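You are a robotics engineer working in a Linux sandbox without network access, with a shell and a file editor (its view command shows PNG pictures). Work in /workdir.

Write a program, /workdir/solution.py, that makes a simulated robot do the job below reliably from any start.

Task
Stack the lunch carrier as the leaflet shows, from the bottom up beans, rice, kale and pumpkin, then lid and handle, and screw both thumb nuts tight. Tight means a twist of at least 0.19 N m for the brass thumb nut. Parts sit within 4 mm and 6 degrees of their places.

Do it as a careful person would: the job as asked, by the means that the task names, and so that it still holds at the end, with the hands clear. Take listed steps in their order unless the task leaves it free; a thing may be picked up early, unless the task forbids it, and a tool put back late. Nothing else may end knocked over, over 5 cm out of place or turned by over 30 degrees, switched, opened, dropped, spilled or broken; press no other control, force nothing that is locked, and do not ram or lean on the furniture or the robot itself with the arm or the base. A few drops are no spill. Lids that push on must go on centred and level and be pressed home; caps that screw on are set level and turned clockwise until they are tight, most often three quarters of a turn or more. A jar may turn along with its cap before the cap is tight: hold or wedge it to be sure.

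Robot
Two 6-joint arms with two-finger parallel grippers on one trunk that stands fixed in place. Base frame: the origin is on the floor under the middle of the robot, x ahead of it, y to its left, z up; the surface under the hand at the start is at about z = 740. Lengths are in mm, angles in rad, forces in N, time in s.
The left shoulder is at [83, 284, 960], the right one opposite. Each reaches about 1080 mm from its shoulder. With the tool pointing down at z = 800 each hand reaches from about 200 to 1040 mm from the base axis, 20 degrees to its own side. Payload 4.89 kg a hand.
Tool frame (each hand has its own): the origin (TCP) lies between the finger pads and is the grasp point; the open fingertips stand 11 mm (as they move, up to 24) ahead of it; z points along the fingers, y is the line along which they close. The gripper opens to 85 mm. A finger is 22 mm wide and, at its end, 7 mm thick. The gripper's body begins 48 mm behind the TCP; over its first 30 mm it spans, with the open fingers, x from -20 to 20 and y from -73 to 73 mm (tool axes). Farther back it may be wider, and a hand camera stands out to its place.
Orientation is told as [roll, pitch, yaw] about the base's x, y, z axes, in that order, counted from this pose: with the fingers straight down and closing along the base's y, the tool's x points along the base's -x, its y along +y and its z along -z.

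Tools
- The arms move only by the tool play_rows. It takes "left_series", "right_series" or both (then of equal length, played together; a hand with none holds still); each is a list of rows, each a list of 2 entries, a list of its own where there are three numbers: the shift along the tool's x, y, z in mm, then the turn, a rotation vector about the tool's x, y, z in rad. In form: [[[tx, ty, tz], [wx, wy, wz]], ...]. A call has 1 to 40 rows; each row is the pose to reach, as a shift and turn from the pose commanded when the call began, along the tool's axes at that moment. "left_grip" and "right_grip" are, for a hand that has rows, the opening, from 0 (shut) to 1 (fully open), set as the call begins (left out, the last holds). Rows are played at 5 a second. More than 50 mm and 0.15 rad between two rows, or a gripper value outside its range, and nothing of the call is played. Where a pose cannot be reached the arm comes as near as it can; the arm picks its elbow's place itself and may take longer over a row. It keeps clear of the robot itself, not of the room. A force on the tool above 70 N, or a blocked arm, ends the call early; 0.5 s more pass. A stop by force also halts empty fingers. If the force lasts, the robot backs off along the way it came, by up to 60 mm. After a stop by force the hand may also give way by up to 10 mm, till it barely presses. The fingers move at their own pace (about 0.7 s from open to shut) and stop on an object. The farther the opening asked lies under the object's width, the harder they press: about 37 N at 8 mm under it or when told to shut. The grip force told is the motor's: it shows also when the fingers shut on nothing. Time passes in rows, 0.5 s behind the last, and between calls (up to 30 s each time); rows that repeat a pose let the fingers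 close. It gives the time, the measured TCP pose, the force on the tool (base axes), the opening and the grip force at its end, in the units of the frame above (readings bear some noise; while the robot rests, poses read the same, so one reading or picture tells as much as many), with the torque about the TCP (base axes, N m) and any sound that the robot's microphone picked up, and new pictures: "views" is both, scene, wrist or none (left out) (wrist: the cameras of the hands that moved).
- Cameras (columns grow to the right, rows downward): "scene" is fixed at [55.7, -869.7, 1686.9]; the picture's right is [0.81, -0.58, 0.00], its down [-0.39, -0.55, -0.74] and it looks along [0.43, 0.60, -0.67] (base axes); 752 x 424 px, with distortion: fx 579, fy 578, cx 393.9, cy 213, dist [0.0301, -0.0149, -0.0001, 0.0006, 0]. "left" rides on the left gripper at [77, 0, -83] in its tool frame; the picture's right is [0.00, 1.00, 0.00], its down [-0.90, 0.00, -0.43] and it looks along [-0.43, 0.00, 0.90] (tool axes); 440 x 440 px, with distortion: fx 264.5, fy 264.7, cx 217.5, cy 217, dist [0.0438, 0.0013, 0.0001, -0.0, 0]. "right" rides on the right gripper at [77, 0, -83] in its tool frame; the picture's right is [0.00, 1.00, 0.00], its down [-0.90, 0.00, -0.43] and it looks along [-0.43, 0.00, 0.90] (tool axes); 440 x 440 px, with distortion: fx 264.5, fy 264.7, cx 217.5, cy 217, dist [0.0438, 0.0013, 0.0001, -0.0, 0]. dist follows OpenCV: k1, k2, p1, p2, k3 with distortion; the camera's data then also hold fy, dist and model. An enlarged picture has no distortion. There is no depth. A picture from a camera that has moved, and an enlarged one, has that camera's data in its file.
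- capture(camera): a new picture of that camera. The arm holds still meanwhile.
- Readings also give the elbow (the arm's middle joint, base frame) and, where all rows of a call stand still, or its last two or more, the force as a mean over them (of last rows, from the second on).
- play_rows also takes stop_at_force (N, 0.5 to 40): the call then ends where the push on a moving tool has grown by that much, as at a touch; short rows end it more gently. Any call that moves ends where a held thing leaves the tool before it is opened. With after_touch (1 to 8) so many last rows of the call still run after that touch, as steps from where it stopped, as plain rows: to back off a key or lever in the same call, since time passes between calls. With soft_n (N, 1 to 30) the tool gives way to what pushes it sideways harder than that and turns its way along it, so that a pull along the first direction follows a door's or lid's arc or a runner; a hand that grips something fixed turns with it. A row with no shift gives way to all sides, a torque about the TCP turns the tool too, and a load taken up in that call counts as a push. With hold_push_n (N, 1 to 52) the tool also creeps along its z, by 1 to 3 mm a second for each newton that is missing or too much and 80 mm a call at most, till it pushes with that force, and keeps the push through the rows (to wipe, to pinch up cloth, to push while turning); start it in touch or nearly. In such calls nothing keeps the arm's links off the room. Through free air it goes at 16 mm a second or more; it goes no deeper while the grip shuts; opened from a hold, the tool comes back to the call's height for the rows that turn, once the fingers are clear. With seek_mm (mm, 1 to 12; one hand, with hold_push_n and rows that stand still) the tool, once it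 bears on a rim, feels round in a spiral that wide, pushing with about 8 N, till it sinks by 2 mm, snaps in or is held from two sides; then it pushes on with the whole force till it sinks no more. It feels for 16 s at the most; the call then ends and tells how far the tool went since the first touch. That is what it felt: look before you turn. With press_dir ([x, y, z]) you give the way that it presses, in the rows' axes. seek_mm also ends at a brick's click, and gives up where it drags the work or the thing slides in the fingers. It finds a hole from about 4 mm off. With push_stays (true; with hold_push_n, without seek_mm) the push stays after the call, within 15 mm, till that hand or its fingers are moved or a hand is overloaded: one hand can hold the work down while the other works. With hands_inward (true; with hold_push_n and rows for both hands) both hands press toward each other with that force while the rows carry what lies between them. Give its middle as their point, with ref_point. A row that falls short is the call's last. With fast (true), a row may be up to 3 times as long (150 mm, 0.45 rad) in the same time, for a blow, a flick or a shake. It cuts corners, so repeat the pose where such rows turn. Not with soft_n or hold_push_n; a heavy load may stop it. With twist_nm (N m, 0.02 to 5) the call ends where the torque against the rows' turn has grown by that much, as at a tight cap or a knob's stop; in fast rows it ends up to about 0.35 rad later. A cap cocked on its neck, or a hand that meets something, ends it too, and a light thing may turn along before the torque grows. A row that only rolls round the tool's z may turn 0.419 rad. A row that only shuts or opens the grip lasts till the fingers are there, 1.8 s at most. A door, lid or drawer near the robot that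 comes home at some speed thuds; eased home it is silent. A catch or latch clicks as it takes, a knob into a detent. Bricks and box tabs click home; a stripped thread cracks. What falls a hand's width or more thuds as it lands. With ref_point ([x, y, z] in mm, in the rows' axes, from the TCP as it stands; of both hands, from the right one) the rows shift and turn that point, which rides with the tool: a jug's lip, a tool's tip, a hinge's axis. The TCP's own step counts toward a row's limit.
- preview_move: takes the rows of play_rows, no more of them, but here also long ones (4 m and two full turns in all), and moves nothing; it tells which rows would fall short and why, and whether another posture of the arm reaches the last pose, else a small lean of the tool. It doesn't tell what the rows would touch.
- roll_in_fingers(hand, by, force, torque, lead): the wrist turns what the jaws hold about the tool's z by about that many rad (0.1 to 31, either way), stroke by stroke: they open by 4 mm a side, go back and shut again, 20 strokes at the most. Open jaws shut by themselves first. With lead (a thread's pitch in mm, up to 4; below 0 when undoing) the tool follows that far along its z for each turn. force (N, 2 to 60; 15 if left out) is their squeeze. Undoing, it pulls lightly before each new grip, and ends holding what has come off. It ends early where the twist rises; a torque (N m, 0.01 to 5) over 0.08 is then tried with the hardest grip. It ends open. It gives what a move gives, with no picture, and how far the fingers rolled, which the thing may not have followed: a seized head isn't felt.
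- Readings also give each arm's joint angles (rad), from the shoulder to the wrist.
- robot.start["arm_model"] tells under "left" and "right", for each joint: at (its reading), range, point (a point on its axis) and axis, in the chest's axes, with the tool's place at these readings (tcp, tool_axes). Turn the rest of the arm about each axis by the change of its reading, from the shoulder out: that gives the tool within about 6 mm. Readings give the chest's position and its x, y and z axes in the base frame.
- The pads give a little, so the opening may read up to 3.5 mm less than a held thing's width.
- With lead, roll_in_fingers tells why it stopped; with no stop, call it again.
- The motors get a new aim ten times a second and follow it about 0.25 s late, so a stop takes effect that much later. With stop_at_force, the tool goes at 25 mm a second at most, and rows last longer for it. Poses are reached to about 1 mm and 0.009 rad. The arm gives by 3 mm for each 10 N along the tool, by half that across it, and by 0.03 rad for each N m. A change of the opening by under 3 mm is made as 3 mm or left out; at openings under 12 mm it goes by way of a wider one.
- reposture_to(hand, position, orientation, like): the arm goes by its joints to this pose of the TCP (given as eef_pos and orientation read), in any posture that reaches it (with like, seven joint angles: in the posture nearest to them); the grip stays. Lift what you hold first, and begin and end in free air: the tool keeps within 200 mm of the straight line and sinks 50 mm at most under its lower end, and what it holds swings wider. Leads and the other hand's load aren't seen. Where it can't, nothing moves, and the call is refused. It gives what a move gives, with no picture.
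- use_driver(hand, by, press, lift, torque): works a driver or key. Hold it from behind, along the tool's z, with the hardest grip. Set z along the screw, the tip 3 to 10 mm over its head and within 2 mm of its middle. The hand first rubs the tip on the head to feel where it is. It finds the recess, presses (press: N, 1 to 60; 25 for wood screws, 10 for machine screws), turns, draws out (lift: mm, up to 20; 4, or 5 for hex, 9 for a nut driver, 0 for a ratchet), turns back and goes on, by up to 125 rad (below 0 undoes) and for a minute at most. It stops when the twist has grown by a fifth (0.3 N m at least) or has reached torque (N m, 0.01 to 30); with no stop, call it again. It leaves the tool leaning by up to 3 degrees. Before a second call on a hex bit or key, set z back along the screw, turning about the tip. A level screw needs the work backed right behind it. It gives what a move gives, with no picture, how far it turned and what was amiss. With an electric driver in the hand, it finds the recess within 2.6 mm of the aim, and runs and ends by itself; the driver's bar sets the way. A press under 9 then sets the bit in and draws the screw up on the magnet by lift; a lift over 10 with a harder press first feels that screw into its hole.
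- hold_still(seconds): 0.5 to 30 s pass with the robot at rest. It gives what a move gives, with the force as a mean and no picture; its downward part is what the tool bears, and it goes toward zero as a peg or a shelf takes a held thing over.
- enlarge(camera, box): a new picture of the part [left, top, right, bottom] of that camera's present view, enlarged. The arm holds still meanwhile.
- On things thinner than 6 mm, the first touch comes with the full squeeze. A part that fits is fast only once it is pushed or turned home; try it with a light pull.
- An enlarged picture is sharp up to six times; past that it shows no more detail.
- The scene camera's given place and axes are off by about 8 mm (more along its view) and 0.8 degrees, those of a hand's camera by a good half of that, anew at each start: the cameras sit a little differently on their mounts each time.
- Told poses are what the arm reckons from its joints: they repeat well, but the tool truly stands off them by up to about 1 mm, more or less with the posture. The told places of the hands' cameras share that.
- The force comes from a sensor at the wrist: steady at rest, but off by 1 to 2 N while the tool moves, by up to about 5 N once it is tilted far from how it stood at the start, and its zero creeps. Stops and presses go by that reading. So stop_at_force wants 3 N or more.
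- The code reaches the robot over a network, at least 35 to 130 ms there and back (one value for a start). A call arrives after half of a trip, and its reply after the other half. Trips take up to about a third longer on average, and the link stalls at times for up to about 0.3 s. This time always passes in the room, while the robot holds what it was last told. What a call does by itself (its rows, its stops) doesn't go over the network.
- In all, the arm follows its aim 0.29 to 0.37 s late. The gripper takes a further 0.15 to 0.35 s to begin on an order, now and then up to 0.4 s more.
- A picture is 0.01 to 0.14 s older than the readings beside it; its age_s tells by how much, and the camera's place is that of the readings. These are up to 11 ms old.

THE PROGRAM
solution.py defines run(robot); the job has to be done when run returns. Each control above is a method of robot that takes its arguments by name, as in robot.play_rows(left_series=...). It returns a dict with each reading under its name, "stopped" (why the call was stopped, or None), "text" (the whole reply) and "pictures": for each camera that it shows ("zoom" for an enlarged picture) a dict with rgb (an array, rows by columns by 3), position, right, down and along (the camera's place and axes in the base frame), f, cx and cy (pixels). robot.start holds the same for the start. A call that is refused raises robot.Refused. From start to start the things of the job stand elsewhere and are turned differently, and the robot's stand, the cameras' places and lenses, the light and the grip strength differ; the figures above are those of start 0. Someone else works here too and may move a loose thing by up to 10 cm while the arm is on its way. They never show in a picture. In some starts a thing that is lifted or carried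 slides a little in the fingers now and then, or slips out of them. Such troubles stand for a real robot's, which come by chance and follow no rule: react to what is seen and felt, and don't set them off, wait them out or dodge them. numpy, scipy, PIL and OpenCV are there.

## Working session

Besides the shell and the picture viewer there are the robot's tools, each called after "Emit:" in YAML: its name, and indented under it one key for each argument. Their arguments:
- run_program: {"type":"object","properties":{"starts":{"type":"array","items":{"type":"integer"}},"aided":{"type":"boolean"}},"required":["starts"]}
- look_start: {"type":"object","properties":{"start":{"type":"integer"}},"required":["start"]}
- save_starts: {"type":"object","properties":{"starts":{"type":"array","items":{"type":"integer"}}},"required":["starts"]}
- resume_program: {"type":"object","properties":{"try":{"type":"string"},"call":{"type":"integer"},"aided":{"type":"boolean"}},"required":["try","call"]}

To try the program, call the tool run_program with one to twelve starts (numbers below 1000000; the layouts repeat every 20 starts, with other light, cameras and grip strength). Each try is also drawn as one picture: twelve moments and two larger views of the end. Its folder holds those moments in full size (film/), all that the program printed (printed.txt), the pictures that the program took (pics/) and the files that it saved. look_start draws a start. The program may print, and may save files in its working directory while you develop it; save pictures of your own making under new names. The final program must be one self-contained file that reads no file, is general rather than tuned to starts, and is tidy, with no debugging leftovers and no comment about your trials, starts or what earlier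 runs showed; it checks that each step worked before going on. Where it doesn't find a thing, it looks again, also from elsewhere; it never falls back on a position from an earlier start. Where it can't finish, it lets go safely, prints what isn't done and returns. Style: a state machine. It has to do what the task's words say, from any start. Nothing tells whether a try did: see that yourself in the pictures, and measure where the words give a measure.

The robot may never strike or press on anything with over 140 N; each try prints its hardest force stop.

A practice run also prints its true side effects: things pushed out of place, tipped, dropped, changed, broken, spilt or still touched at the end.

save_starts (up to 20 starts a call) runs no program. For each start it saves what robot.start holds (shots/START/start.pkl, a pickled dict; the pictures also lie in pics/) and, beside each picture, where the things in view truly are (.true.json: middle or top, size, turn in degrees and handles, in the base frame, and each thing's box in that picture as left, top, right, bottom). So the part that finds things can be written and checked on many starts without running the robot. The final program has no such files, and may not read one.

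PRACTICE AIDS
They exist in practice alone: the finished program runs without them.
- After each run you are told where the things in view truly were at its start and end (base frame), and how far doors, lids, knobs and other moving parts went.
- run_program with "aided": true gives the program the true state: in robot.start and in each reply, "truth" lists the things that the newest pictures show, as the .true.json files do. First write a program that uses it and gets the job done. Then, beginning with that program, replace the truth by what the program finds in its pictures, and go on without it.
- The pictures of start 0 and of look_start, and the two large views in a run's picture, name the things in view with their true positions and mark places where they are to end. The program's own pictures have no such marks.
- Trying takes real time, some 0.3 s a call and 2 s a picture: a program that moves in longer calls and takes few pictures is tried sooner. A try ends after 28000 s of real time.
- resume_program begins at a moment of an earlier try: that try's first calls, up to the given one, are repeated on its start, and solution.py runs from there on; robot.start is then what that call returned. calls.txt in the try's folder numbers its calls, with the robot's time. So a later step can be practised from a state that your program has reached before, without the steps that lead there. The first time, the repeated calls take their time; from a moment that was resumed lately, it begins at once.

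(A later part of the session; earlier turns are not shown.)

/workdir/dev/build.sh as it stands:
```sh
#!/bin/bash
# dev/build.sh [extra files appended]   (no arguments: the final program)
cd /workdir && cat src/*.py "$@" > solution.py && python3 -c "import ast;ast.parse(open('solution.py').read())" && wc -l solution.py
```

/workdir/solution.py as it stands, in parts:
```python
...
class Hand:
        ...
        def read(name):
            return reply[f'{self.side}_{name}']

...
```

Emit:
run_program:
  starts: [456,444,446,442,443,445,451,452,453,454,455,458]

```text
start 456: the program ran to its end; ended at 1093 s after 605 calls; force stops 0; side effects: none; picture: runs/062_start456/film.png
truly, at the start (base frame, mm): lunch carrier frame middle [680.0, -103.0, 834.0], turned -22.0 degrees; blue bean tin middle [891.0, -292.0, 761.0], turned 10.0 degrees; red rice tin middle [651.0, 114.0, 761.0], turned -57.0 degrees; yellow kale tin middle [565.0, -303.0, 761.0], turned -151.0 degrees; green pumpkin tin middle [853.0, 61.0, 761.0], turned -177.0 degrees; lunch carrier lid middle [917.0, -121.0, 758.0], turned -88.0 degrees; lunch carrier handle middle [814.0, -510.0, 774.0], turned -37.0 degrees; brass thumb nut middle [909.0, 156.0, 748.0], turned -8.0 degrees; brass thumb nut middle [828.0, 162.0, 748.0], turned 34.0 degrees
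truly, at the end (base frame, mm): lunch carrier frame middle [680.0, -101.0, 834.0], turned -22.0 degrees; blue bean tin middle [680.0, -101.0, 773.0], turned -22.0 degrees; red rice tin middle [681.0, -101.0, 809.0], turned -22.0 degrees; yellow kale tin middle [681.0, -101.0, 845.0], turned 158.0 degrees; green pumpkin tin middle [680.0, -102.0, 881.0], turned 157.0 degrees; lunch carrier lid middle [679.0, -101.0, 913.0], turned -22.0 degrees; lunch carrier handle middle [679.0, -101.0, 944.0], turned -22.0 degrees; brass thumb nut middle [744.0, -127.0, 926.0], turned -132.0 degrees; brass thumb nut middle [616.0, -75.0, 926.0], turned -37.0 degrees
The first nut bears 0.27 N m.
The second nut bears 0.26 N m.
end clock 1092.5 calls 605 pictures 109

start 444: the program ran to its end; ended at 988 s after 565 calls; force stops 0; side effects: none; picture: runs/062_start444/film.png
truly, at the start (base frame, mm): lunch carrier frame middle [547.0, -143.0, 834.0], turned 50.0 degrees; blue bean tin middle [655.0, -432.0, 761.0], turned -81.0 degrees; red rice tin middle [725.0, 56.0, 761.0], turned -177.0 degrees; yellow kale tin middle [430.0, -379.0, 761.0], turned -60.0 degrees; green pumpkin tin middle [702.0, 319.0, 761.0], turned -23.0 degrees; lunch carrier lid middle [736.0, -107.0, 758.0], turned -75.0 degrees; lunch carrier handle middle [770.0, -310.0, 774.0], turned -101.0 degrees; brass thumb nut middle [463.0, 115.0, 748.0], turned 135.0 degrees; brass thumb nut middle [652.0, 191.0, 748.0], turned -24.0 degrees; lunch carrier leaflet middle [936.0, -277.0, 873.0], turned -88.0 degrees
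truly, at the end (base frame, mm): lunch carrier frame middle [546.0, -143.0, 834.0], turned 49.0 degrees; blue bean tin middle [546.0, -143.0, 773.0], turned 49.0 degrees; red rice tin middle [546.0, -143.0, 809.0], turned -132.0 degrees; yellow kale tin middle [546.0, -142.0, 845.0], turned 49.0 degrees; green pumpkin tin middle [546.0, -143.0, 881.0], turned 49.0 degrees; lunch carrier lid middle [547.0, -143.0, 913.0], turned -131.0 degrees; lunch carrier handle middle [546.0, -144.0, 944.0], turned -131.0 degrees; brass thumb nut middle [501.0, -195.0, 926.0], turned 159.0 degrees; brass thumb nut middle [592.0, -91.0, 926.0], turned -25.0 degrees
The first nut bears 0.34 N m.
The second nut bears 0.26 N m.
end clock 988.3 calls 565 pictures 106

start 446: the program ran to its end; ended at 1012 s after 572 calls; force stops 0; side effects: none; picture: runs/062_start446/film.png
truly, at the start (base frame, mm): lunch carrier frame middle [597.0, 37.0, 834.0], turned -115.0 degrees; blue bean tin middle [807.0, -223.0, 761.0], turned 179.0 degrees; red rice tin middle [508.0, 394.0, 761.0], turned 132.0 degrees; yellow kale tin middle [520.0, -233.0, 761.0], turned 74.0 degrees; green pumpkin tin middle [763.0, 137.0, 761.0], turned -85.0 degrees; lunch carrier lid middle [783.0, -52.0, 758.0], turned -86.0 degrees; lunch carrier handle middle [900.0, -379.0, 774.0], turned -12.0 degrees; brass thumb nut middle [854.0, 124.0, 748.0], turned -138.0 degrees; brass thumb nut middle [869.0, 214.0, 748.0], turned 147.0 degrees
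truly, at the end (base frame, mm): lunch carrier frame middle [597.0, 37.0, 834.0], turned -116.0 degrees; blue bean tin middle [597.0, 37.0, 773.0], turned -117.0 degrees; red rice tin middle [597.0, 36.0, 809.0], turned -117.0 degrees; yellow kale tin middle [597.0, 37.0, 845.0], turned 64.0 degrees; green pumpkin tin middle [596.0, 37.0, 880.0], turned 64.0 degrees; lunch carrier lid middle [596.0, 37.0, 913.0], turned -116.0 degrees; lunch carrier handle middle [596.0, 36.0, 944.0], turned -117.0 degrees; brass thumb nut middle [566.0, -25.0, 926.0], turned -141.0 degrees; brass thumb nut middle [627.0, 98.0, 926.0], turned 147.0 degrees
The first nut bears 0.40 N m.
The second nut bears 0.29 N m.
end clock 1012.0 calls 572 pictures 106

start 442: the program ran to its end; ended at 1107 s after 609 calls; force stops 0; side effects: none; picture: runs/062_start442/film.png
truly, at the start (base frame, mm): lunch carrier frame middle [544.0, -45.0, 834.0], turned 114.0 degrees; blue bean tin middle [754.0, -187.0, 761.0], turned -67.0 degrees; red rice tin middle [630.0, 213.0, 761.0], turned 165.0 degrees; yellow kale tin middle [554.0, -306.0, 761.0], turned 173.0 degrees; green pumpkin tin middle [908.0, 320.0, 761.0], turned 169.0 degrees; lunch carrier lid middle [758.0, 36.0, 758.0], turned 102.0 degrees; lunch carrier handle middle [921.0, -367.0, 774.0], turned 72.0 degrees; brass thumb nut middle [672.0, 351.0, 748.0], turned 170.0 degrees; brass thumb nut middle [755.0, 306.0, 748.0], turned 2.0 degrees
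truly, at the end (base frame, mm): lunch carrier frame middle [542.0, -45.0, 834.0], turned 113.0 degrees; blue bean tin middle [541.0, -45.0, 773.0], turned 113.0 degrees; red rice tin middle [542.0, -46.0, 809.0], turned 113.0 degrees; yellow kale tin middle [542.0, -46.0, 845.0], turned -67.0 degrees; green pumpkin tin middle [542.0, -45.0, 880.0], turned 113.0 degrees; lunch carrier lid middle [541.0, -45.0, 913.0], turned 113.0 degrees; lunch carrier handle middle [542.0, -45.0, 944.0], turned 113.0 degrees; brass thumb nut middle [515.0, 18.0, 926.0], turned 24.0 degrees; brass thumb nut middle [570.0, -109.0, 926.0], turned -132.0 degrees
The first nut bears 0.26 N m.
The second nut bears 0.27 N m.
end clock 1106.5 calls 609 pictures 106

start 443: the program ran to its end; ended at 1043 s after 603 calls; force stops 0; side effects: none; picture: runs/062_start443/film.png
truly, at the start (base frame, mm): lunch carrier frame middle [573.0, -57.0, 834.0], turned 174.0 degrees; blue bean tin middle [781.0, -365.0, 761.0], turned 175.0 degrees; red rice tin middle [588.0, 205.0, 761.0], turned -61.0 degrees; yellow kale tin middle [535.0, -267.0, 761.0], turned -82.0 degrees; green pumpkin tin middle [760.0, 208.0, 761.0], turned -106.0 degrees; lunch carrier lid middle [773.0, -163.0, 758.0], turned 105.0 degrees; lunch carrier handle middle [575.0, -395.0, 774.0], turned -175.0 degrees; brass thumb nut middle [902.0, 181.0, 748.0], turned 122.0 degrees; brass thumb nut middle [643.0, 357.0, 748.0], turned -89.0 degrees
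truly, at the end (base frame, mm): lunch carrier frame middle [574.0, -57.0, 834.0], turned 174.0 degrees; blue bean tin middle [575.0, -57.0, 773.0], turned 174.0 degrees; red rice tin middle [575.0, -57.0, 809.0], turned -5.0 degrees; yellow kale tin middle [574.0, -58.0, 845.0], turned -6.0 degrees; green pumpkin tin middle [575.0, -57.0, 880.0], turned 174.0 degrees; lunch carrier lid middle [574.0, -58.0, 913.0], turned 174.0 degrees; lunch carrier handle middle [573.0, -57.0, 944.0], turned -6.0 degrees; brass thumb nut middle [643.0, -64.0, 926.0], turned 44.0 degrees; brass thumb nut middle [506.0, -51.0, 926.0], turned -163.0 degrees
The first nut bears 0.37 N m.
The second nut bears 0.27 N m.
end clock 1043.0 calls 603 pictures 106

start 445: the program ran to its end; ended at 1036 s after 609 calls; force stops 0; side effects: none; picture: runs/062_start445/film.png
truly, at the start (base frame, mm): lunch carrier frame middle [612.0, -63.0, 834.0], turned 7.0 degrees; blue bean tin middle [797.0, -357.0, 761.0], turned 115.0 degrees; red rice tin middle [567.0, 120.0, 761.0], turned 170.0 degrees; yellow kale tin middle [516.0, -224.0, 761.0], turned -13.0 degrees; green pumpkin tin middle [811.0, 152.0, 761.0], turned -71.0 degrees; lunch carrier lid middle [812.0, -143.0, 758.0], turned -108.0 degrees; lunch carrier handle middle [742.0, -561.0, 774.0], turned -144.0 degrees; brass thumb nut middle [729.0, 340.0, 748.0], turned -26.0 degrees; brass thumb nut middle [863.0, 277.0, 748.0], turned -142.0 degrees
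truly, at the end (base frame, mm): lunch carrier frame middle [611.0, -65.0, 834.0], turned 7.0 degrees; blue bean tin middle [610.0, -64.0, 773.0], turned -173.0 degrees; red rice tin middle [611.0, -65.0, 809.0], turned -173.0 degrees; yellow kale tin middle [611.0, -65.0, 844.0], turned 7.0 degrees; green pumpkin tin middle [611.0, -65.0, 880.0], turned 7.0 degrees; lunch carrier lid middle [610.0, -65.0, 913.0], turned 7.0 degrees; lunch carrier handle middle [610.0, -64.0, 944.0], turned 7.0 degrees; brass thumb nut middle [542.0, -73.0, 926.0], turned -112.0 degrees; brass thumb nut middle [679.0, -56.0, 926.0], turned 157.0 degrees
The first nut bears 0.28 N m.
The second nut bears 0.26 N m.
end clock 1035.6 calls 609 pictures 107

start 451: the program ran to its end; ended at 1279 s after 717 calls; force stops 0; side effects: none; picture: runs/062_start451/film.png
truly, at the start (base frame, mm): lunch carrier frame middle [543.0, 86.0, 834.0], turned -95.0 degrees; blue bean tin middle [695.0, -82.0, 761.0], turned -86.0 degrees; red rice tin middle [467.0, 269.0, 761.0], turned -175.0 degrees; yellow kale tin middle [459.0, -166.0, 761.0], turned -169.0 degrees; green pumpkin tin middle [661.0, 324.0, 761.0], turned -75.0 degrees; lunch carrier lid middle [731.0, 117.0, 758.0], turned -78.0 degrees; lunch carrier handle middle [811.0, -206.0, 774.0], turned 10.0 degrees; brass thumb nut middle [753.0, 497.0, 748.0], turned 112.0 degrees; brass thumb nut middle [615.0, 458.0, 748.0], turned 107.0 degrees
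truly, at the end (base frame, mm): lunch carrier frame middle [542.0, 86.0, 834.0], turned -97.0 degrees; blue bean tin middle [541.0, 86.0, 773.0], turned -97.0 degrees; red rice tin middle [542.0, 87.0, 809.0], turned 83.0 degrees; yellow kale tin middle [542.0, 86.0, 845.0], turned -97.0 degrees; green pumpkin tin middle [542.0, 86.0, 880.0], turned -97.0 degrees; lunch carrier lid middle [543.0, 87.0, 913.0], turned -97.0 degrees; lunch carrier handle middle [542.0, 85.0, 944.0], turned 83.0 degrees; brass thumb nut middle [550.0, 155.0, 926.0], turned -60.0 degrees; brass thumb nut middle [533.0, 18.0, 926.0], turned -61.0 degrees
bean tin: the right hand did not arrive (stopped in row 6 (right hand): the held thing left the tool)
lid: the left hand did not arrive (stopped in row 6 (left hand): the held thing left the tool)
lid: it is not on its seat
lid: the left hand did not arrive (stopped in row 6 (left hand): the held thing left the tool)
lid: it is not on its seat
lid: the left hand did not arrive (stopped in row 7 (left hand): the held thing left the tool)
lid: it is not on its seat
lid: the left hand did not arrive (stopped in row 6 (left hand): the held thing left the tool)
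handle: the right hand did not arrive (stopped in row 2 (right hand): the held thing left the tool)
The first nut bears 0.31 N m.
The second nut bears 0.26 N m.
end clock 1279.2 calls 717 pictures 140

start 452: the program ran to its end; ended at 1025 s after 582 calls; force stops 0; side effects: none; picture: runs/062_start452/film.png
truly, at the start (base frame, mm): lunch carrier frame middle [550.0, 54.0, 834.0], turned 96.0 degrees; blue bean tin middle [710.0, -161.0, 761.0], turned -89.0 degrees; red rice tin middle [393.0, 263.0, 761.0], turned 44.0 degrees; yellow kale tin middle [463.0, -157.0, 761.0], turned 44.0 degrees; green pumpkin tin middle [665.0, 276.0, 761.0], turned -84.0 degrees; lunch carrier lid middle [745.0, 73.0, 758.0], turned -18.0 degrees; lunch carrier handle middle [489.0, -362.0, 774.0], turned 114.0 degrees; brass thumb nut middle [729.0, 444.0, 748.0], turned -168.0 degrees; brass thumb nut middle [766.0, 300.0, 748.0], turned -7.0 degrees; lunch carrier leaflet middle [958.0, -3.0, 873.0], turned -88.0 degrees
truly, at the end (base frame, mm): lunch carrier frame middle [551.0, 56.0, 834.0], turned 92.0 degrees; blue bean tin middle [550.0, 56.0, 773.0], turned -88.0 degrees; red rice tin middle [551.0, 56.0, 809.0], turned -88.0 degrees; yellow kale tin middle [551.0, 57.0, 845.0], turned 92.0 degrees; green pumpkin tin middle [551.0, 56.0, 880.0], turned -88.0 degrees; lunch carrier lid middle [552.0, 56.0, 913.0], turned -89.0 degrees; lunch carrier handle middle [551.0, 57.0, 944.0], turned 92.0 degrees; brass thumb nut middle [549.0, 125.0, 926.0], turned 13.0 degrees; brass thumb nut middle [553.0, -13.0, 926.0], turned -156.0 degrees
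The first nut bears 0.39 N m.
The second nut bears 0.26 N m.
end clock 1024.8 calls 582 pictures 106

start 453: the program ran to its end; ended at 1078 s after 611 calls; force stops 0; side effects: none; picture: runs/062_start453/film.png
truly, at the start (base frame, mm): lunch carrier frame middle [531.0, 22.0, 834.0], turned 117.0 degrees; blue bean tin middle [732.0, -141.0, 761.0], turned -87.0 degrees; red rice tin middle [530.0, 279.0, 761.0], turned -39.0 degrees; yellow kale tin middle [529.0, -223.0, 761.0], turned 132.0 degrees; green pumpkin tin middle [704.0, 271.0, 761.0], turned 91.0 degrees; lunch carrier lid middle [718.0, 69.0, 758.0], turned -94.0 degrees; lunch carrier handle middle [739.0, -315.0, 774.0], turned -21.0 degrees; brass thumb nut middle [628.0, 493.0, 748.0], turned -78.0 degrees; brass thumb nut middle [515.0, 451.0, 748.0], turned 163.0 degrees; lunch carrier leaflet middle [922.0, 125.0, 873.0], turned -87.0 degrees
truly, at the end (base frame, mm): lunch carrier frame middle [531.0, 22.0, 834.0], turned 116.0 degrees; blue bean tin middle [530.0, 21.0, 773.0], turned -64.0 degrees; red rice tin middle [530.0, 21.0, 809.0], turned -64.0 degrees; yellow kale tin middle [531.0, 22.0, 845.0], turned -64.0 degrees; green pumpkin tin middle [530.0, 21.0, 880.0], turned 116.0 degrees; lunch carrier lid middle [530.0, 22.0, 913.0], turned -64.0 degrees; lunch carrier handle middle [530.0, 23.0, 944.0], turned -64.0 degrees; brass thumb nut middle [561.0, -40.0, 926.0], turned 142.0 degrees; brass thumb nut middle [500.0, 84.0, 926.0], turned 26.0 degrees
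lid: the left hand did not arrive (stopped in row 6 (left hand): the held thing left the tool)
lid: it is not on its seat
handle: the right hand did not arrive (stopped in row 2 (right hand): the held thing left the tool)
The first nut bears 0.27 N m.
The second nut bears 0.26 N m.
end clock 1077.8 calls 611 pictures 115

start 454: the program ran to its end; ended at 1020 s after 575 calls; force stops 0; side effects: none; picture: runs/062_start454/film.png
truly, at the start (base frame, mm): lunch carrier frame middle [640.0, -79.0, 834.0], turned 170.0 degrees; blue bean tin middle [805.0, -296.0, 761.0], turned -87.0 degrees; red rice tin middle [717.0, 177.0, 761.0], turned -179.0 degrees; yellow kale tin middle [527.0, -343.0, 761.0], turned -62.0 degrees; green pumpkin tin middle [958.0, 216.0, 761.0], turned 2.0 degrees; lunch carrier lid middle [827.0, -30.0, 758.0], turned -83.0 degrees; lunch carrier handle middle [720.0, -541.0, 774.0], turned 101.0 degrees; brass thumb nut middle [770.0, 364.0, 748.0], turned 34.0 degrees; brass thumb nut middle [734.0, 311.0, 748.0], turned -103.0 degrees; lunch carrier leaflet middle [1054.0, -123.0, 873.0], turned -87.0 degrees
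truly, at the end (base frame, mm): lunch carrier frame middle [639.0, -78.0, 834.0], turned 166.0 degrees; blue bean tin middle [638.0, -78.0, 773.0], turned -14.0 degrees; red rice tin middle [639.0, -78.0, 809.0], turned 166.0 degrees; yellow kale tin middle [640.0, -78.0, 845.0], turned -14.0 degrees; green pumpkin tin middle [639.0, -78.0, 880.0], turned -14.0 degrees; lunch carrier lid middle [639.0, -78.0, 913.0], turned -14.0 degrees; lunch carrier handle middle [638.0, -79.0, 944.0], turned 166.0 degrees; brass thumb nut middle [572.0, -61.0, 926.0], turned -64.0 degrees; brass thumb nut middle [706.0, -95.0, 926.0], turned 156.0 degrees
kale tin: it is not where it was seen
The first nut bears 0.31 N m.
The second nut bears 0.26 N m.
end clock 1020.4 calls 575 pictures 109

start 455: the program ran to its end; ended at 1066 s after 598 calls; force stops 0; side effects: none; picture: runs/062_start455/film.png
truly, at the start (base frame, mm): lunch carrier frame middle [513.0, 13.0, 834.0], turned -25.0 degrees; blue bean tin middle [787.0, -251.0, 761.0], turned -90.0 degrees; red rice tin middle [843.0, 331.0, 761.0], turned 153.0 degrees; yellow kale tin middle [596.0, -203.0, 761.0], turned -88.0 degrees; green pumpkin tin middle [770.0, 124.0, 761.0], turned -99.0 degrees; lunch carrier lid middle [789.0, -65.0, 758.0], turned -83.0 degrees; lunch carrier handle middle [708.0, -429.0, 774.0], turned -164.0 degrees; brass thumb nut middle [610.0, 273.0, 748.0], turned 10.0 degrees; brass thumb nut middle [598.0, 400.0, 748.0], turned -97.0 degrees; lunch carrier leaflet middle [968.0, -16.0, 873.0], turned -91.0 degrees
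truly, at the end (base frame, mm): lunch carrier frame middle [512.0, 14.0, 834.0], turned -26.0 degrees; blue bean tin middle [513.0, 15.0, 773.0], turned 154.0 degrees; red rice tin middle [512.0, 14.0, 809.0], turned 154.0 degrees; yellow kale tin middle [513.0, 14.0, 845.0], turned 154.0 degrees; green pumpkin tin middle [512.0, 14.0, 880.0], turned 154.0 degrees; lunch carrier lid middle [511.0, 15.0, 913.0], turned -26.0 degrees; lunch carrier handle middle [511.0, 14.0, 944.0], turned -26.0 degrees; brass thumb nut middle [450.0, 45.0, 926.0], turned -101.0 degrees; brass thumb nut middle [574.0, -16.0, 926.0], turned 180.0 degrees
bean tin: the fingers shut at 0.0 mm
The first nut bears 0.29 N m.
The second nut bears 0.28 N m.
end clock 1065.8 calls 598 pictures 109

start 458: the program ran to its end; ended at 955 s after 555 calls; force stops 0; side effects: none; picture: runs/062_start458/film.png
truly, at the start (base frame, mm): lunch carrier frame middle [470.0, 109.0, 834.0], turned -29.0 degrees; blue bean tin middle [726.0, -90.0, 761.0], turned -107.0 degrees; red rice tin middle [648.0, 295.0, 761.0], turned -89.0 degrees; yellow kale tin middle [477.0, -130.0, 761.0], turned 115.0 degrees; green pumpkin tin middle [747.0, 522.0, 761.0], turned -22.0 degrees; lunch carrier lid middle [740.0, 100.0, 758.0], turned -87.0 degrees; lunch carrier handle middle [684.0, -233.0, 774.0], turned 12.0 degrees; brass thumb nut middle [815.0, 293.0, 748.0], turned -25.0 degrees; brass thumb nut middle [452.0, 249.0, 748.0], turned -72.0 degrees; lunch carrier leaflet middle [954.0, 73.0, 873.0], turned -92.0 degrees
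truly, at the end (base frame, mm): lunch carrier frame middle [469.0, 110.0, 834.0], turned -31.0 degrees; blue bean tin middle [469.0, 110.0, 773.0], turned 149.0 degrees; red rice tin middle [469.0, 110.0, 809.0], turned -30.0 degrees; yellow kale tin middle [469.0, 110.0, 845.0], turned 149.0 degrees; green pumpkin tin middle [469.0, 109.0, 880.0], turned -31.0 degrees; lunch carrier lid middle [469.0, 110.0, 913.0], turned -31.0 degrees; lunch carrier handle middle [468.0, 110.0, 944.0], turned 149.0 degrees; brass thumb nut middle [528.0, 75.0, 926.0], turned -103.0 degrees; brass thumb nut middle [410.0, 145.0, 926.0], turned 179.0 degrees
The first nut bears 0.41 N m.
The second nut bears 0.26 N m.
end clock 955.1 calls 555 pictures 106
```

```bash
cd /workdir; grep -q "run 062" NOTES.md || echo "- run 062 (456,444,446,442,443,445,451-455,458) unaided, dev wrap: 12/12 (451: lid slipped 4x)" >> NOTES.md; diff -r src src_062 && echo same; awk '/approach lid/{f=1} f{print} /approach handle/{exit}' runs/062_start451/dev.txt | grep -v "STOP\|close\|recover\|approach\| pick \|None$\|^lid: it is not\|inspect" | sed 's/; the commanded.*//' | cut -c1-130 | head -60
```

```text
same
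    grip left (730.0 117.6 783.0 yaw 12.4 tilt 0.0 0.0) room 33
   358 #206 lift lid left
lid: the left hand did not arrive (stopped in row 6 (left hand): the held thing left the tool
   364 #209 search_stack lid left
     m 0.92 0.77 0.46
    grip left (726.6 120.2 783.0 yaw 8.1 tilt 0.0 0.0) room 29
   389 #225 lift lid left
lid: the left hand did not arrive (stopped in row 6 (left hand): the held thing left the tool
   395 #228 search_stack lid left
     m 0.91 0.77 0.50
    grip left (727.6 121.3 783.0 yaw 2.2 tilt 0.0 0.0) room 32
   421 #244 lift lid left
    held (0.2 -0.4 43.1 yaw 90.2 tilt 0.6 0.1) gap 23.5  m 0.88
   423 #246 align lid left
    skim to (727.8 120.8 875.7 yaw 2.4 tilt 0.1 0.1) left 114
    TEXT heard: thud
lid: the left hand did not arrive (stopped in row 7 (left hand): the held thing left the tool
   429 #249 search_stack lid left
     m 0.92 0.72 0.48
    grip left (718.3 129.3 783.0 yaw 17.3 tilt 0.0 0.0) room 24
   456 #266 lift lid left
lid: the left hand did not arrive (stopped in row 6 (left hand): the held thing left the tool
   462 #269 search_stack lid left
     m 0.91 0.77 0.50
    grip left (717.5 128.8 783.0 yaw 2.4 tilt 0.0 0.0) room 24
   487 #285 lift lid left
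    held (0.1 -0.1 43.4 yaw 89.8 tilt 0.6 0.1) gap 24.0  m 0.90
   489 #287 align lid left
    skim to (717.2 127.8 876.2 yaw 2.1 tilt 0.1 0.1) left 107
    carrier (543.3 86.0 740.0 yaw 84.8 tilt 0.0 0.0)  m 0.93 0.92
    held (0.2 -0.3 43.4 yaw 89.8 tilt 0.3 0.2) gap 24.0  m 0.76 0.78 0.38
   503 #299 thread lid left
    lower [10  2  3] z 960.4 F [-0.2 -0.4 -0.3] 
    held (0.2 -0.4 43.5 yaw 89.8 tilt 0.2 0.2) gap 24.0  m 0.78 0.78 0.41
    lower [14.9  5.   6. ] z 945.5 F [ 0.  -0.2  0. ] 
    lower [13.   1.5  5. ] z 938.8 F [-0.5  0.   1.1] stopped in row 9 (left hand): the force on the tool changed 
     m 0.52 0.87 0.93
```

```bash
cd /workdir && dev/build.sh && wc -l solution.py && python -c "import ast;ast.parse(open('solution.py').read())" && grep -nE "open\(|pickle|np\.save|imwrite|truth|DEBUG" solution.py | head; head -40 solution.py
```

```text
1381 solution.py
1381 solution.py
"""Stack the four-tier lunch carrier and screw its two thumb nuts tight."""
import itertools
import math
from collections import namedtuple

import cv2
import numpy as np
from scipy import ndimage
from scipy.spatial.transform import Rotation

TABLE = 740.0
EAR = 69.0              # from a part's middle to each of its two holes
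ROD_TOP = 189.0         # above the table
CARRY_HEIGHT = 1050.0   # of the TCP, where anything that it holds passes over the carrier
HEADROOM = 25.0         # kept under a load: more than it can slide in the fingers
CLEAR_X = 700           # up to here the TCP and its load keep off the leaflet at the table's far edge
LEAFLET_SLOPE = 0.72    # how far it leans back for each mm of height
WRIST = (0, 0, -242)    # in the tool frame


# ---------------------------------------------------------------- poses (4 x 4)

def rigid(place=(0, 0, 0), turn=(0, 0, 0)):
    pose = np.eye(4)
    pose[:3, :3] = Rotation.from_rotvec(np.array(turn, float)).as_matrix()
    pose[:3, 3] = place
    return pose


def upright(x, y, z, yaw=0.0):
    return rigid((x, y, z), (0, 0, yaw))


def pointing_down(x, y, z, yaw=0.0):
    return upright(x, y, z, yaw) @ np.diag([-1.0, 1.0, -1.0, 1.0])


def shifted(pose, dx=0.0, dy=0.0, dz=0.0):
    return rigid((dx, dy, dz)) @ pose
```

Emit:
run_program:
  starts: [560,561,564,566,567,569,571,574,576,579]

```text
start 560: the program ran to its end; ended at 1051 s after 568 calls; force stops 0; side effects: none; picture: runs/063_start560/film.png
truly, at the start (base frame, mm): lunch carrier frame middle [512.0, 243.0, 834.0], turned -148.0 degrees; blue bean tin middle [677.0, -142.0, 761.0], turned -80.0 degrees; red rice tin middle [597.0, 492.0, 761.0], turned 95.0 degrees; yellow kale tin middle [484.0, -184.0, 761.0], turned -96.0 degrees; green pumpkin tin middle [748.0, 305.0, 761.0], turned -166.0 degrees; lunch carrier lid middle [733.0, 120.0, 758.0], turned -66.0 degrees; lunch carrier handle middle [613.0, -348.0, 774.0], turned 86.0 degrees; brass thumb nut middle [761.0, 420.0, 748.0], turned -148.0 degrees; brass thumb nut middle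 [530.0, 55.0, 748.0], turned 22.0 degrees; lunch carrier leaflet middle [942.0, -22.0, 873.0], turned -94.0 degrees
truly, at the end (base frame, mm): lunch carrier frame middle [514.0, 239.0, 834.0], turned -146.0 degrees; blue bean tin middle [513.0, 240.0, 773.0], turned -146.0 degrees; red rice tin middle [513.0, 239.0, 809.0], turned 34.0 degrees; yellow kale tin middle [513.0, 239.0, 845.0], turned -146.0 degrees; green pumpkin tin middle [514.0, 239.0, 880.0], turned -146.0 degrees; lunch carrier lid middle [514.0, 238.0, 913.0], turned -146.0 degrees; lunch carrier handle middle [513.0, 239.0, 944.0], turned -146.0 degrees; brass thumb nut middle [571.0, 277.0, 926.0], turned 160.0 degrees; brass thumb nut middle [456.0, 200.0, 926.0], turned -58.0 degrees
first nut: the fingers shut at 0.0 mm
The first nut bears 0.26 N m.
The second nut bears 0.28 N m.

start 561: the program ran to its end; ended at 1072 s after 588 calls; force stops 0; side effects: none; picture: runs/063_start561/film.png
truly, at the start (base frame, mm): lunch carrier frame middle [503.0, 3.0, 834.0], turned -87.0 degrees; blue bean tin middle [714.0, -241.0, 761.0], turned -104.0 degrees; red rice tin middle [461.0, 326.0, 761.0], turned -68.0 degrees; yellow kale tin middle [516.0, -222.0, 761.0], turned 135.0 degrees; green pumpkin tin middle [619.0, 215.0, 761.0], turned -102.0 degrees; lunch carrier lid middle [726.0, 11.0, 758.0], turned -86.0 degrees; lunch carrier handle middle [683.0, -468.0, 774.0], turned -39.0 degrees; brass thumb nut middle [779.0, 236.0, 748.0], turned 124.0 degrees; brass thumb nut middle [773.0, 303.0, 748.0], turned 47.0 degrees; lunch carrier leaflet middle [914.0, -48.0, 873.0], turned -90.0 degrees
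truly, at the end (base frame, mm): lunch carrier frame middle [503.0, 2.0, 834.0], turned -89.0 degrees; blue bean tin middle [502.0, 2.0, 773.0], turned -89.0 degrees; red rice tin middle [502.0, 3.0, 809.0], turned -89.0 degrees; yellow kale tin middle [501.0, 2.0, 845.0], turned -89.0 degrees; green pumpkin tin middle [502.0, 2.0, 880.0], turned 91.0 degrees; lunch carrier lid middle [503.0, 2.0, 913.0], turned -89.0 degrees; lunch carrier handle middle [502.0, 3.0, 944.0], turned -89.0 degrees; brass thumb nut middle [501.0, 71.0, 926.0], turned -22.0 degrees; brass thumb nut middle [504.0, -67.0, 926.0], turned -166.0 degrees
pumpkin tin: it is not where it was seen
The first nut bears 0.32 N m.
The second nut bears 0.28 N m.

start 564: the program ran to its end; ended at 1037 s after 617 calls; force stops 0; side effects: none; picture: runs/063_start564/film.png
truly, at the start (base frame, mm): lunch carrier frame middle [547.0, -143.0, 834.0], turned 50.0 degrees; blue bean tin middle [655.0, -432.0, 761.0], turned -81.0 degrees; red rice tin middle [725.0, 56.0, 761.0], turned -177.0 degrees; green pumpkin tin middle [702.0, 319.0, 761.0], turned -23.0 degrees; lunch carrier lid middle [736.0, -107.0, 758.0], turned -75.0 degrees; lunch carrier handle middle [770.0, -310.0, 774.0], turned -101.0 degrees; brass thumb nut middle [463.0, 115.0, 748.0], turned 135.0 degrees; brass thumb nut middle [652.0, 191.0, 748.0], turned -24.0 degrees; lunch carrier leaflet middle [936.0, -277.0, 873.0], turned -88.0 degrees
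truly, at the end (base frame, mm): lunch carrier frame middle [545.0, -142.0, 834.0], turned 48.0 degrees; blue bean tin middle [545.0, -141.0, 773.0], turned 48.0 degrees; red rice tin middle [544.0, -142.0, 809.0], turned -132.0 degrees; yellow kale tin middle [545.0, -142.0, 845.0], turned 48.0 degrees; green pumpkin tin middle [545.0, -143.0, 880.0], turned 48.0 degrees; lunch carrier lid middle [545.0, -142.0, 913.0], turned -132.0 degrees; lunch carrier handle middle [545.0, -143.0, 944.0], turned -132.0 degrees; brass thumb nut middle [499.0, -194.0, 926.0], turned 150.0 degrees; brass thumb nut middle [591.0, -91.0, 926.0], turned -36.0 degrees
first nut: the fingers shut at 0.0 mm
The first nut bears 0.27 N m.
The second nut bears 0.26 N m.

start 566: the program ran to its end; ended at 1134 s after 676 calls; force stops 0; side effects: none; picture: runs/063_start566/film.png
truly, at the start (base frame, mm): lunch carrier frame middle [597.0, 37.0, 834.0], turned -115.0 degrees; blue bean tin middle [807.0, -223.0, 761.0], turned 179.0 degrees; red rice tin middle [508.0, 394.0, 761.0], turned 132.0 degrees; yellow kale tin middle [520.0, -233.0, 761.0], turned 74.0 degrees; green pumpkin tin middle [763.0, 137.0, 761.0], turned -85.0 degrees; lunch carrier lid middle [783.0, -52.0, 758.0], turned -86.0 degrees; lunch carrier handle middle [900.0, -379.0, 774.0], turned -12.0 degrees; brass thumb nut middle [854.0, 124.0, 748.0], turned -138.0 degrees; brass thumb nut middle [869.0, 214.0, 748.0], turned 147.0 degrees
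truly, at the end (base frame, mm): lunch carrier frame middle [595.0, 37.0, 834.0], turned -118.0 degrees; blue bean tin middle [595.0, 37.0, 773.0], turned -118.0 degrees; red rice tin middle [595.0, 37.0, 809.0], turned -118.0 degrees; yellow kale tin middle [595.0, 38.0, 844.0], turned 61.0 degrees; green pumpkin tin middle [594.0, 37.0, 880.0], turned 62.0 degrees; lunch carrier lid middle [595.0, 37.0, 913.0], turned -118.0 degrees; lunch carrier handle middle [594.0, 36.0, 944.0], turned -118.0 degrees; brass thumb nut middle [562.0, -24.0, 926.0], turned -145.0 degrees; brass thumb nut middle [628.0, 98.0, 926.0], turned 144.0 degrees
bean tin: the right hand did not arrive (stopped in row 4 (right hand): the held thing left the tool; the commanded pose is now the measured one)
rice tin: the left hand did not arrive (stopped in row 12 (left hand): the held thing left the tool; the commanded pose is now the measured one)
rice tin: it is not on its seat
rice tin: the left hand did not arrive (stopped in row 6 (left hand): the held thing left the tool; the commanded pose is now the measured one)
The first nut bears 0.29 N m.
The second nut bears 0.26 N m.

start 567: the program ran to its end; ended at 1134 s after 651 calls; force stops 0; side effects: none; picture: runs/063_start567/film.png
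truly, at the start (base frame, mm): lunch carrier frame middle [554.0, -51.0, 834.0], turned -10.0 degrees; blue bean tin middle [788.0, -238.0, 761.0], turned 103.0 degrees; red rice tin middle [569.0, 178.0, 761.0], turned 69.0 degrees; yellow kale tin middle [517.0, -274.0, 761.0], turned -104.0 degrees; green pumpkin tin middle [748.0, 216.0, 761.0], turned -81.0 degrees; lunch carrier lid middle [770.0, -38.0, 758.0], turned -13.0 degrees; lunch carrier handle middle [785.0, -495.0, 774.0], turned -136.0 degrees; brass thumb nut middle [777.0, 399.0, 748.0], turned -105.0 degrees; brass thumb nut middle [542.0, 360.0, 748.0], turned -47.0 degrees
truly, at the end (base frame, mm): lunch carrier frame middle [553.0, -51.0, 834.0], turned -11.0 degrees; blue bean tin middle [553.0, -52.0, 773.0], turned 169.0 degrees; red rice tin middle [553.0, -51.0, 809.0], turned -11.0 degrees; yellow kale tin middle [553.0, -51.0, 844.0], turned 169.0 degrees; green pumpkin tin middle [552.0, -52.0, 880.0], turned -11.0 degrees; lunch carrier lid middle [553.0, -52.0, 913.0], turned -11.0 degrees; lunch carrier handle middle [552.0, -52.0, 944.0], turned -11.0 degrees; brass thumb nut middle [620.0, -65.0, 926.0], turned -168.0 degrees; brass thumb nut middle [485.0, -38.0, 926.0], turned -95.0 degrees
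bean tin: it is not where it was seen
kale tin: its holes missed the rods
handle: the right hand did not arrive (stopped in row 13 (right hand): the held thing left the tool; the commanded pose is now the measured one)
handle: it is not on its seat
first nut: the left hand did not arrive (stopped in row 8 (left hand): the held thing left the tool; the commanded pose is now the measured one)
second nut: the left hand did not arrive (stopped in row 6 (left hand): the held thing left the tool; the commanded pose is now the measured one)
second nut: it is not on its seat
The first nut bears 0.38 N m.
The second nut bears 0.30 N m.

start 569: the program ran to its end; ended at 1029 s after 602 calls; force stops 0; side effects: none; picture: runs/063_start569/film.png
truly, at the start (base frame, mm): lunch carrier frame middle [518.0, 71.0, 834.0], turned -167.0 degrees; blue bean tin middle [692.0, -95.0, 761.0], turned -85.0 degrees; red rice tin middle [447.0, 224.0, 761.0], turned -1.0 degrees; yellow kale tin middle [550.0, -118.0, 761.0], turned 76.0 degrees; green pumpkin tin middle [734.0, 318.0, 761.0], turned -79.0 degrees; lunch carrier lid middle [737.0, 108.0, 758.0], turned -92.0 degrees; lunch carrier handle middle [528.0, -329.0, 774.0], turned 133.0 degrees; brass thumb nut middle [594.0, 256.0, 748.0], turned 62.0 degrees; brass thumb nut middle [510.0, 365.0, 748.0], turned -149.0 degrees
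truly, at the end (base frame, mm): lunch carrier frame middle [517.0, 70.0, 834.0], turned -167.0 degrees; blue bean tin middle [517.0, 69.0, 773.0], turned -167.0 degrees; red rice tin middle [517.0, 70.0, 809.0], turned 13.0 degrees; yellow kale tin middle [517.0, 70.0, 845.0], turned 13.0 degrees; green pumpkin tin middle [517.0, 70.0, 880.0], turned 13.0 degrees; lunch carrier lid middle [518.0, 70.0, 913.0], turned -167.0 degrees; lunch carrier handle middle [517.0, 69.0, 944.0], turned -167.0 degrees; brass thumb nut middle [450.0, 55.0, 926.0], turned -167.0 degrees; brass thumb nut middle [585.0, 85.0, 926.0], turned 167.0 degrees
second nut: the left hand did not arrive (stopped in row 2 (left hand): the held thing left the tool; the commanded pose is now the measured one)
The first nut bears 0.26 N m.
The second nut bears 0.28 N m.

start 571: the program ran to its end; ended at 1021 s after 564 calls; force stops 0; side effects: none; picture: runs/063_start571/film.png
truly, at the start (base frame, mm): lunch carrier frame middle [543.0, 86.0, 834.0], turned -95.0 degrees; blue bean tin middle [695.0, -82.0, 761.0], turned -86.0 degrees; red rice tin middle [467.0, 269.0, 761.0], turned -175.0 degrees; yellow kale tin middle [459.0, -166.0, 761.0], turned -169.0 degrees; green pumpkin tin middle [661.0, 324.0, 761.0], turned -75.0 degrees; lunch carrier lid middle [731.0, 117.0, 758.0], turned -78.0 degrees; lunch carrier handle middle [811.0, -206.0, 774.0], turned 10.0 degrees; brass thumb nut middle [753.0, 497.0, 748.0], turned 112.0 degrees; brass thumb nut middle [615.0, 458.0, 748.0], turned 107.0 degrees; lunch carrier leaflet middle [935.0, 209.0, 873.0], turned -83.0 degrees
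truly, at the end (base frame, mm): lunch carrier frame middle [543.0, 86.0, 834.0], turned -96.0 degrees; blue bean tin middle [542.0, 87.0, 773.0], turned -97.0 degrees; red rice tin middle [543.0, 86.0, 809.0], turned 83.0 degrees; yellow kale tin middle [543.0, 86.0, 845.0], turned -96.0 degrees; green pumpkin tin middle [543.0, 86.0, 880.0], turned -96.0 degrees; lunch carrier lid middle [542.0, 87.0, 913.0], turned -96.0 degrees; lunch carrier handle middle [543.0, 87.0, 944.0], turned 83.0 degrees; brass thumb nut middle [535.0, 18.0, 926.0], turned -70.0 degrees; brass thumb nut middle [550.0, 155.0, 926.0], turned -63.0 degrees
The first nut bears 0.26 N m.
The second nut bears 0.26 N m.

start 574: the program ran to its end; ended at 1065 s after 612 calls; force stops 0; side effects: none; picture: runs/063_start574/film.png
truly, at the start (base frame, mm): lunch carrier frame middle [640.0, -79.0, 834.0], turned 170.0 degrees; blue bean tin middle [805.0, -296.0, 761.0], turned -87.0 degrees; red rice tin middle [717.0, 177.0, 761.0], turned -179.0 degrees; yellow kale tin middle [527.0, -343.0, 761.0], turned -62.0 degrees; green pumpkin tin middle [958.0, 216.0, 761.0], turned 2.0 degrees; lunch carrier lid middle [827.0, -30.0, 758.0], turned -83.0 degrees; lunch carrier handle middle [720.0, -541.0, 774.0], turned 101.0 degrees; brass thumb nut middle [770.0, 364.0, 748.0], turned 34.0 degrees; brass thumb nut middle [734.0, 311.0, 748.0], turned -103.0 degrees
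truly, at the end (base frame, mm): lunch carrier frame middle [641.0, -80.0, 834.0], turned 167.0 degrees; blue bean tin middle [641.0, -82.0, 773.0], turned -13.0 degrees; red rice tin middle [642.0, -81.0, 809.0], turned 168.0 degrees; yellow kale tin middle [641.0, -80.0, 845.0], turned -12.0 degrees; green pumpkin tin middle [641.0, -80.0, 880.0], turned -12.0 degrees; lunch carrier lid middle [641.0, -81.0, 913.0], turned -12.0 degrees; lunch carrier handle middle [640.0, -80.0, 944.0], turned 167.0 degrees; brass thumb nut middle [708.0, -96.0, 926.0], turned -65.0 degrees; brass thumb nut middle [574.0, -65.0, 926.0], turned 163.0 degrees
The first nut bears 0.27 N m.
The second nut bears 0.30 N m.

start 576: the program ran to its end; ended at 1128 s after 660 calls; force stops 0; side effects: none; picture: runs/063_start576/film.png
truly, at the start (base frame, mm): lunch carrier frame middle [680.0, -103.0, 834.0], turned -22.0 degrees; blue bean tin middle [891.0, -292.0, 761.0], turned 10.0 degrees; red rice tin middle [651.0, 114.0, 761.0], turned -57.0 degrees; yellow kale tin middle [565.0, -303.0, 761.0], turned -151.0 degrees; green pumpkin tin middle [853.0, 61.0, 761.0], turned -177.0 degrees; lunch carrier lid middle [917.0, -121.0, 758.0], turned -88.0 degrees; lunch carrier handle middle [814.0, -510.0, 774.0], turned -37.0 degrees; brass thumb nut middle [909.0, 156.0, 748.0], turned -8.0 degrees; brass thumb nut middle [828.0, 162.0, 748.0], turned 34.0 degrees
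truly, at the end (base frame, mm): lunch carrier frame middle [680.0, -102.0, 834.0], turned -21.0 degrees; blue bean tin middle [680.0, -101.0, 773.0], turned -21.0 degrees; red rice tin middle [680.0, -102.0, 809.0], turned -21.0 degrees; yellow kale tin middle [680.0, -102.0, 845.0], turned 159.0 degrees; green pumpkin tin middle [681.0, -102.0, 880.0], turned 158.0 degrees; lunch carrier lid middle [680.0, -102.0, 913.0], turned -22.0 degrees; lunch carrier handle middle [679.0, -102.0, 944.0], turned -22.0 degrees; brass thumb nut middle [616.0, -77.0, 926.0], turned -102.0 degrees; brass thumb nut middle [745.0, -127.0, 926.0], turned -80.0 degrees
bean tin: the right hand did not arrive (stopped in row 5 (right hand): the held thing left the tool; the commanded pose is now the measured one)
bean tin: it is not on its seat
bean tin: the right hand did not arrive (stopped in row 6 (right hand): the held thing left the tool; the commanded pose is now the measured one)
The first nut bears 0.26 N m.
The second nut bears 0.26 N m.

start 579: the program ran to its end; ended at 1212 s after 666 calls; force stops 0; side effects: none; picture: runs/063_start579/film.png
truly, at the start (base frame, mm): lunch carrier frame middle [613.0, 123.0, 834.0], turned -5.0 degrees; blue bean tin middle [749.0, -166.0, 761.0], turned 178.0 degrees; red rice tin middle [672.0, 454.0, 761.0], turned 179.0 degrees; yellow kale tin middle [900.0, -332.0, 761.0], turned 107.0 degrees; green pumpkin tin middle [853.0, 263.0, 761.0], turned -74.0 degrees; lunch carrier lid middle [813.0, 61.0, 758.0], turned -7.0 degrees; lunch carrier handle middle [653.0, -378.0, 774.0], turned 60.0 degrees; brass thumb nut middle [675.0, 238.0, 748.0], turned 60.0 degrees; brass thumb nut middle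 [804.0, 402.0, 748.0], turned -22.0 degrees
truly, at the end (base frame, mm): lunch carrier frame middle [612.0, 123.0, 834.0], turned -4.0 degrees; blue bean tin middle [612.0, 122.0, 773.0], turned 176.0 degrees; red rice tin middle [612.0, 122.0, 809.0], turned 176.0 degrees; yellow kale tin middle [612.0, 123.0, 845.0], turned 176.0 degrees; green pumpkin tin middle [612.0, 122.0, 880.0], turned -4.0 degrees; lunch carrier lid middle [612.0, 122.0, 913.0], turned -4.0 degrees; lunch carrier handle middle [612.0, 122.0, 944.0], turned 176.0 degrees; brass thumb nut middle [543.0, 128.0, 926.0], turned 77.0 degrees; brass thumb nut middle [681.0, 117.0, 926.0], turned -68.0 degrees
handle: the right hand did not arrive (stopped in row 2 (right hand): the held thing left the tool; the commanded pose is now the measured one)
handle: it is not where it was seen
handle: the right hand did not arrive (stopped in row 1 (right hand): the held thing left the tool; the commanded pose is now the measured one)
handle: the right hand did not arrive (stopped in row 8 (right hand): the held thing left the tool; the commanded pose is now the measured one)
The first nut bears 0.31 N m.
The second nut bears 0.26 N m.
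```

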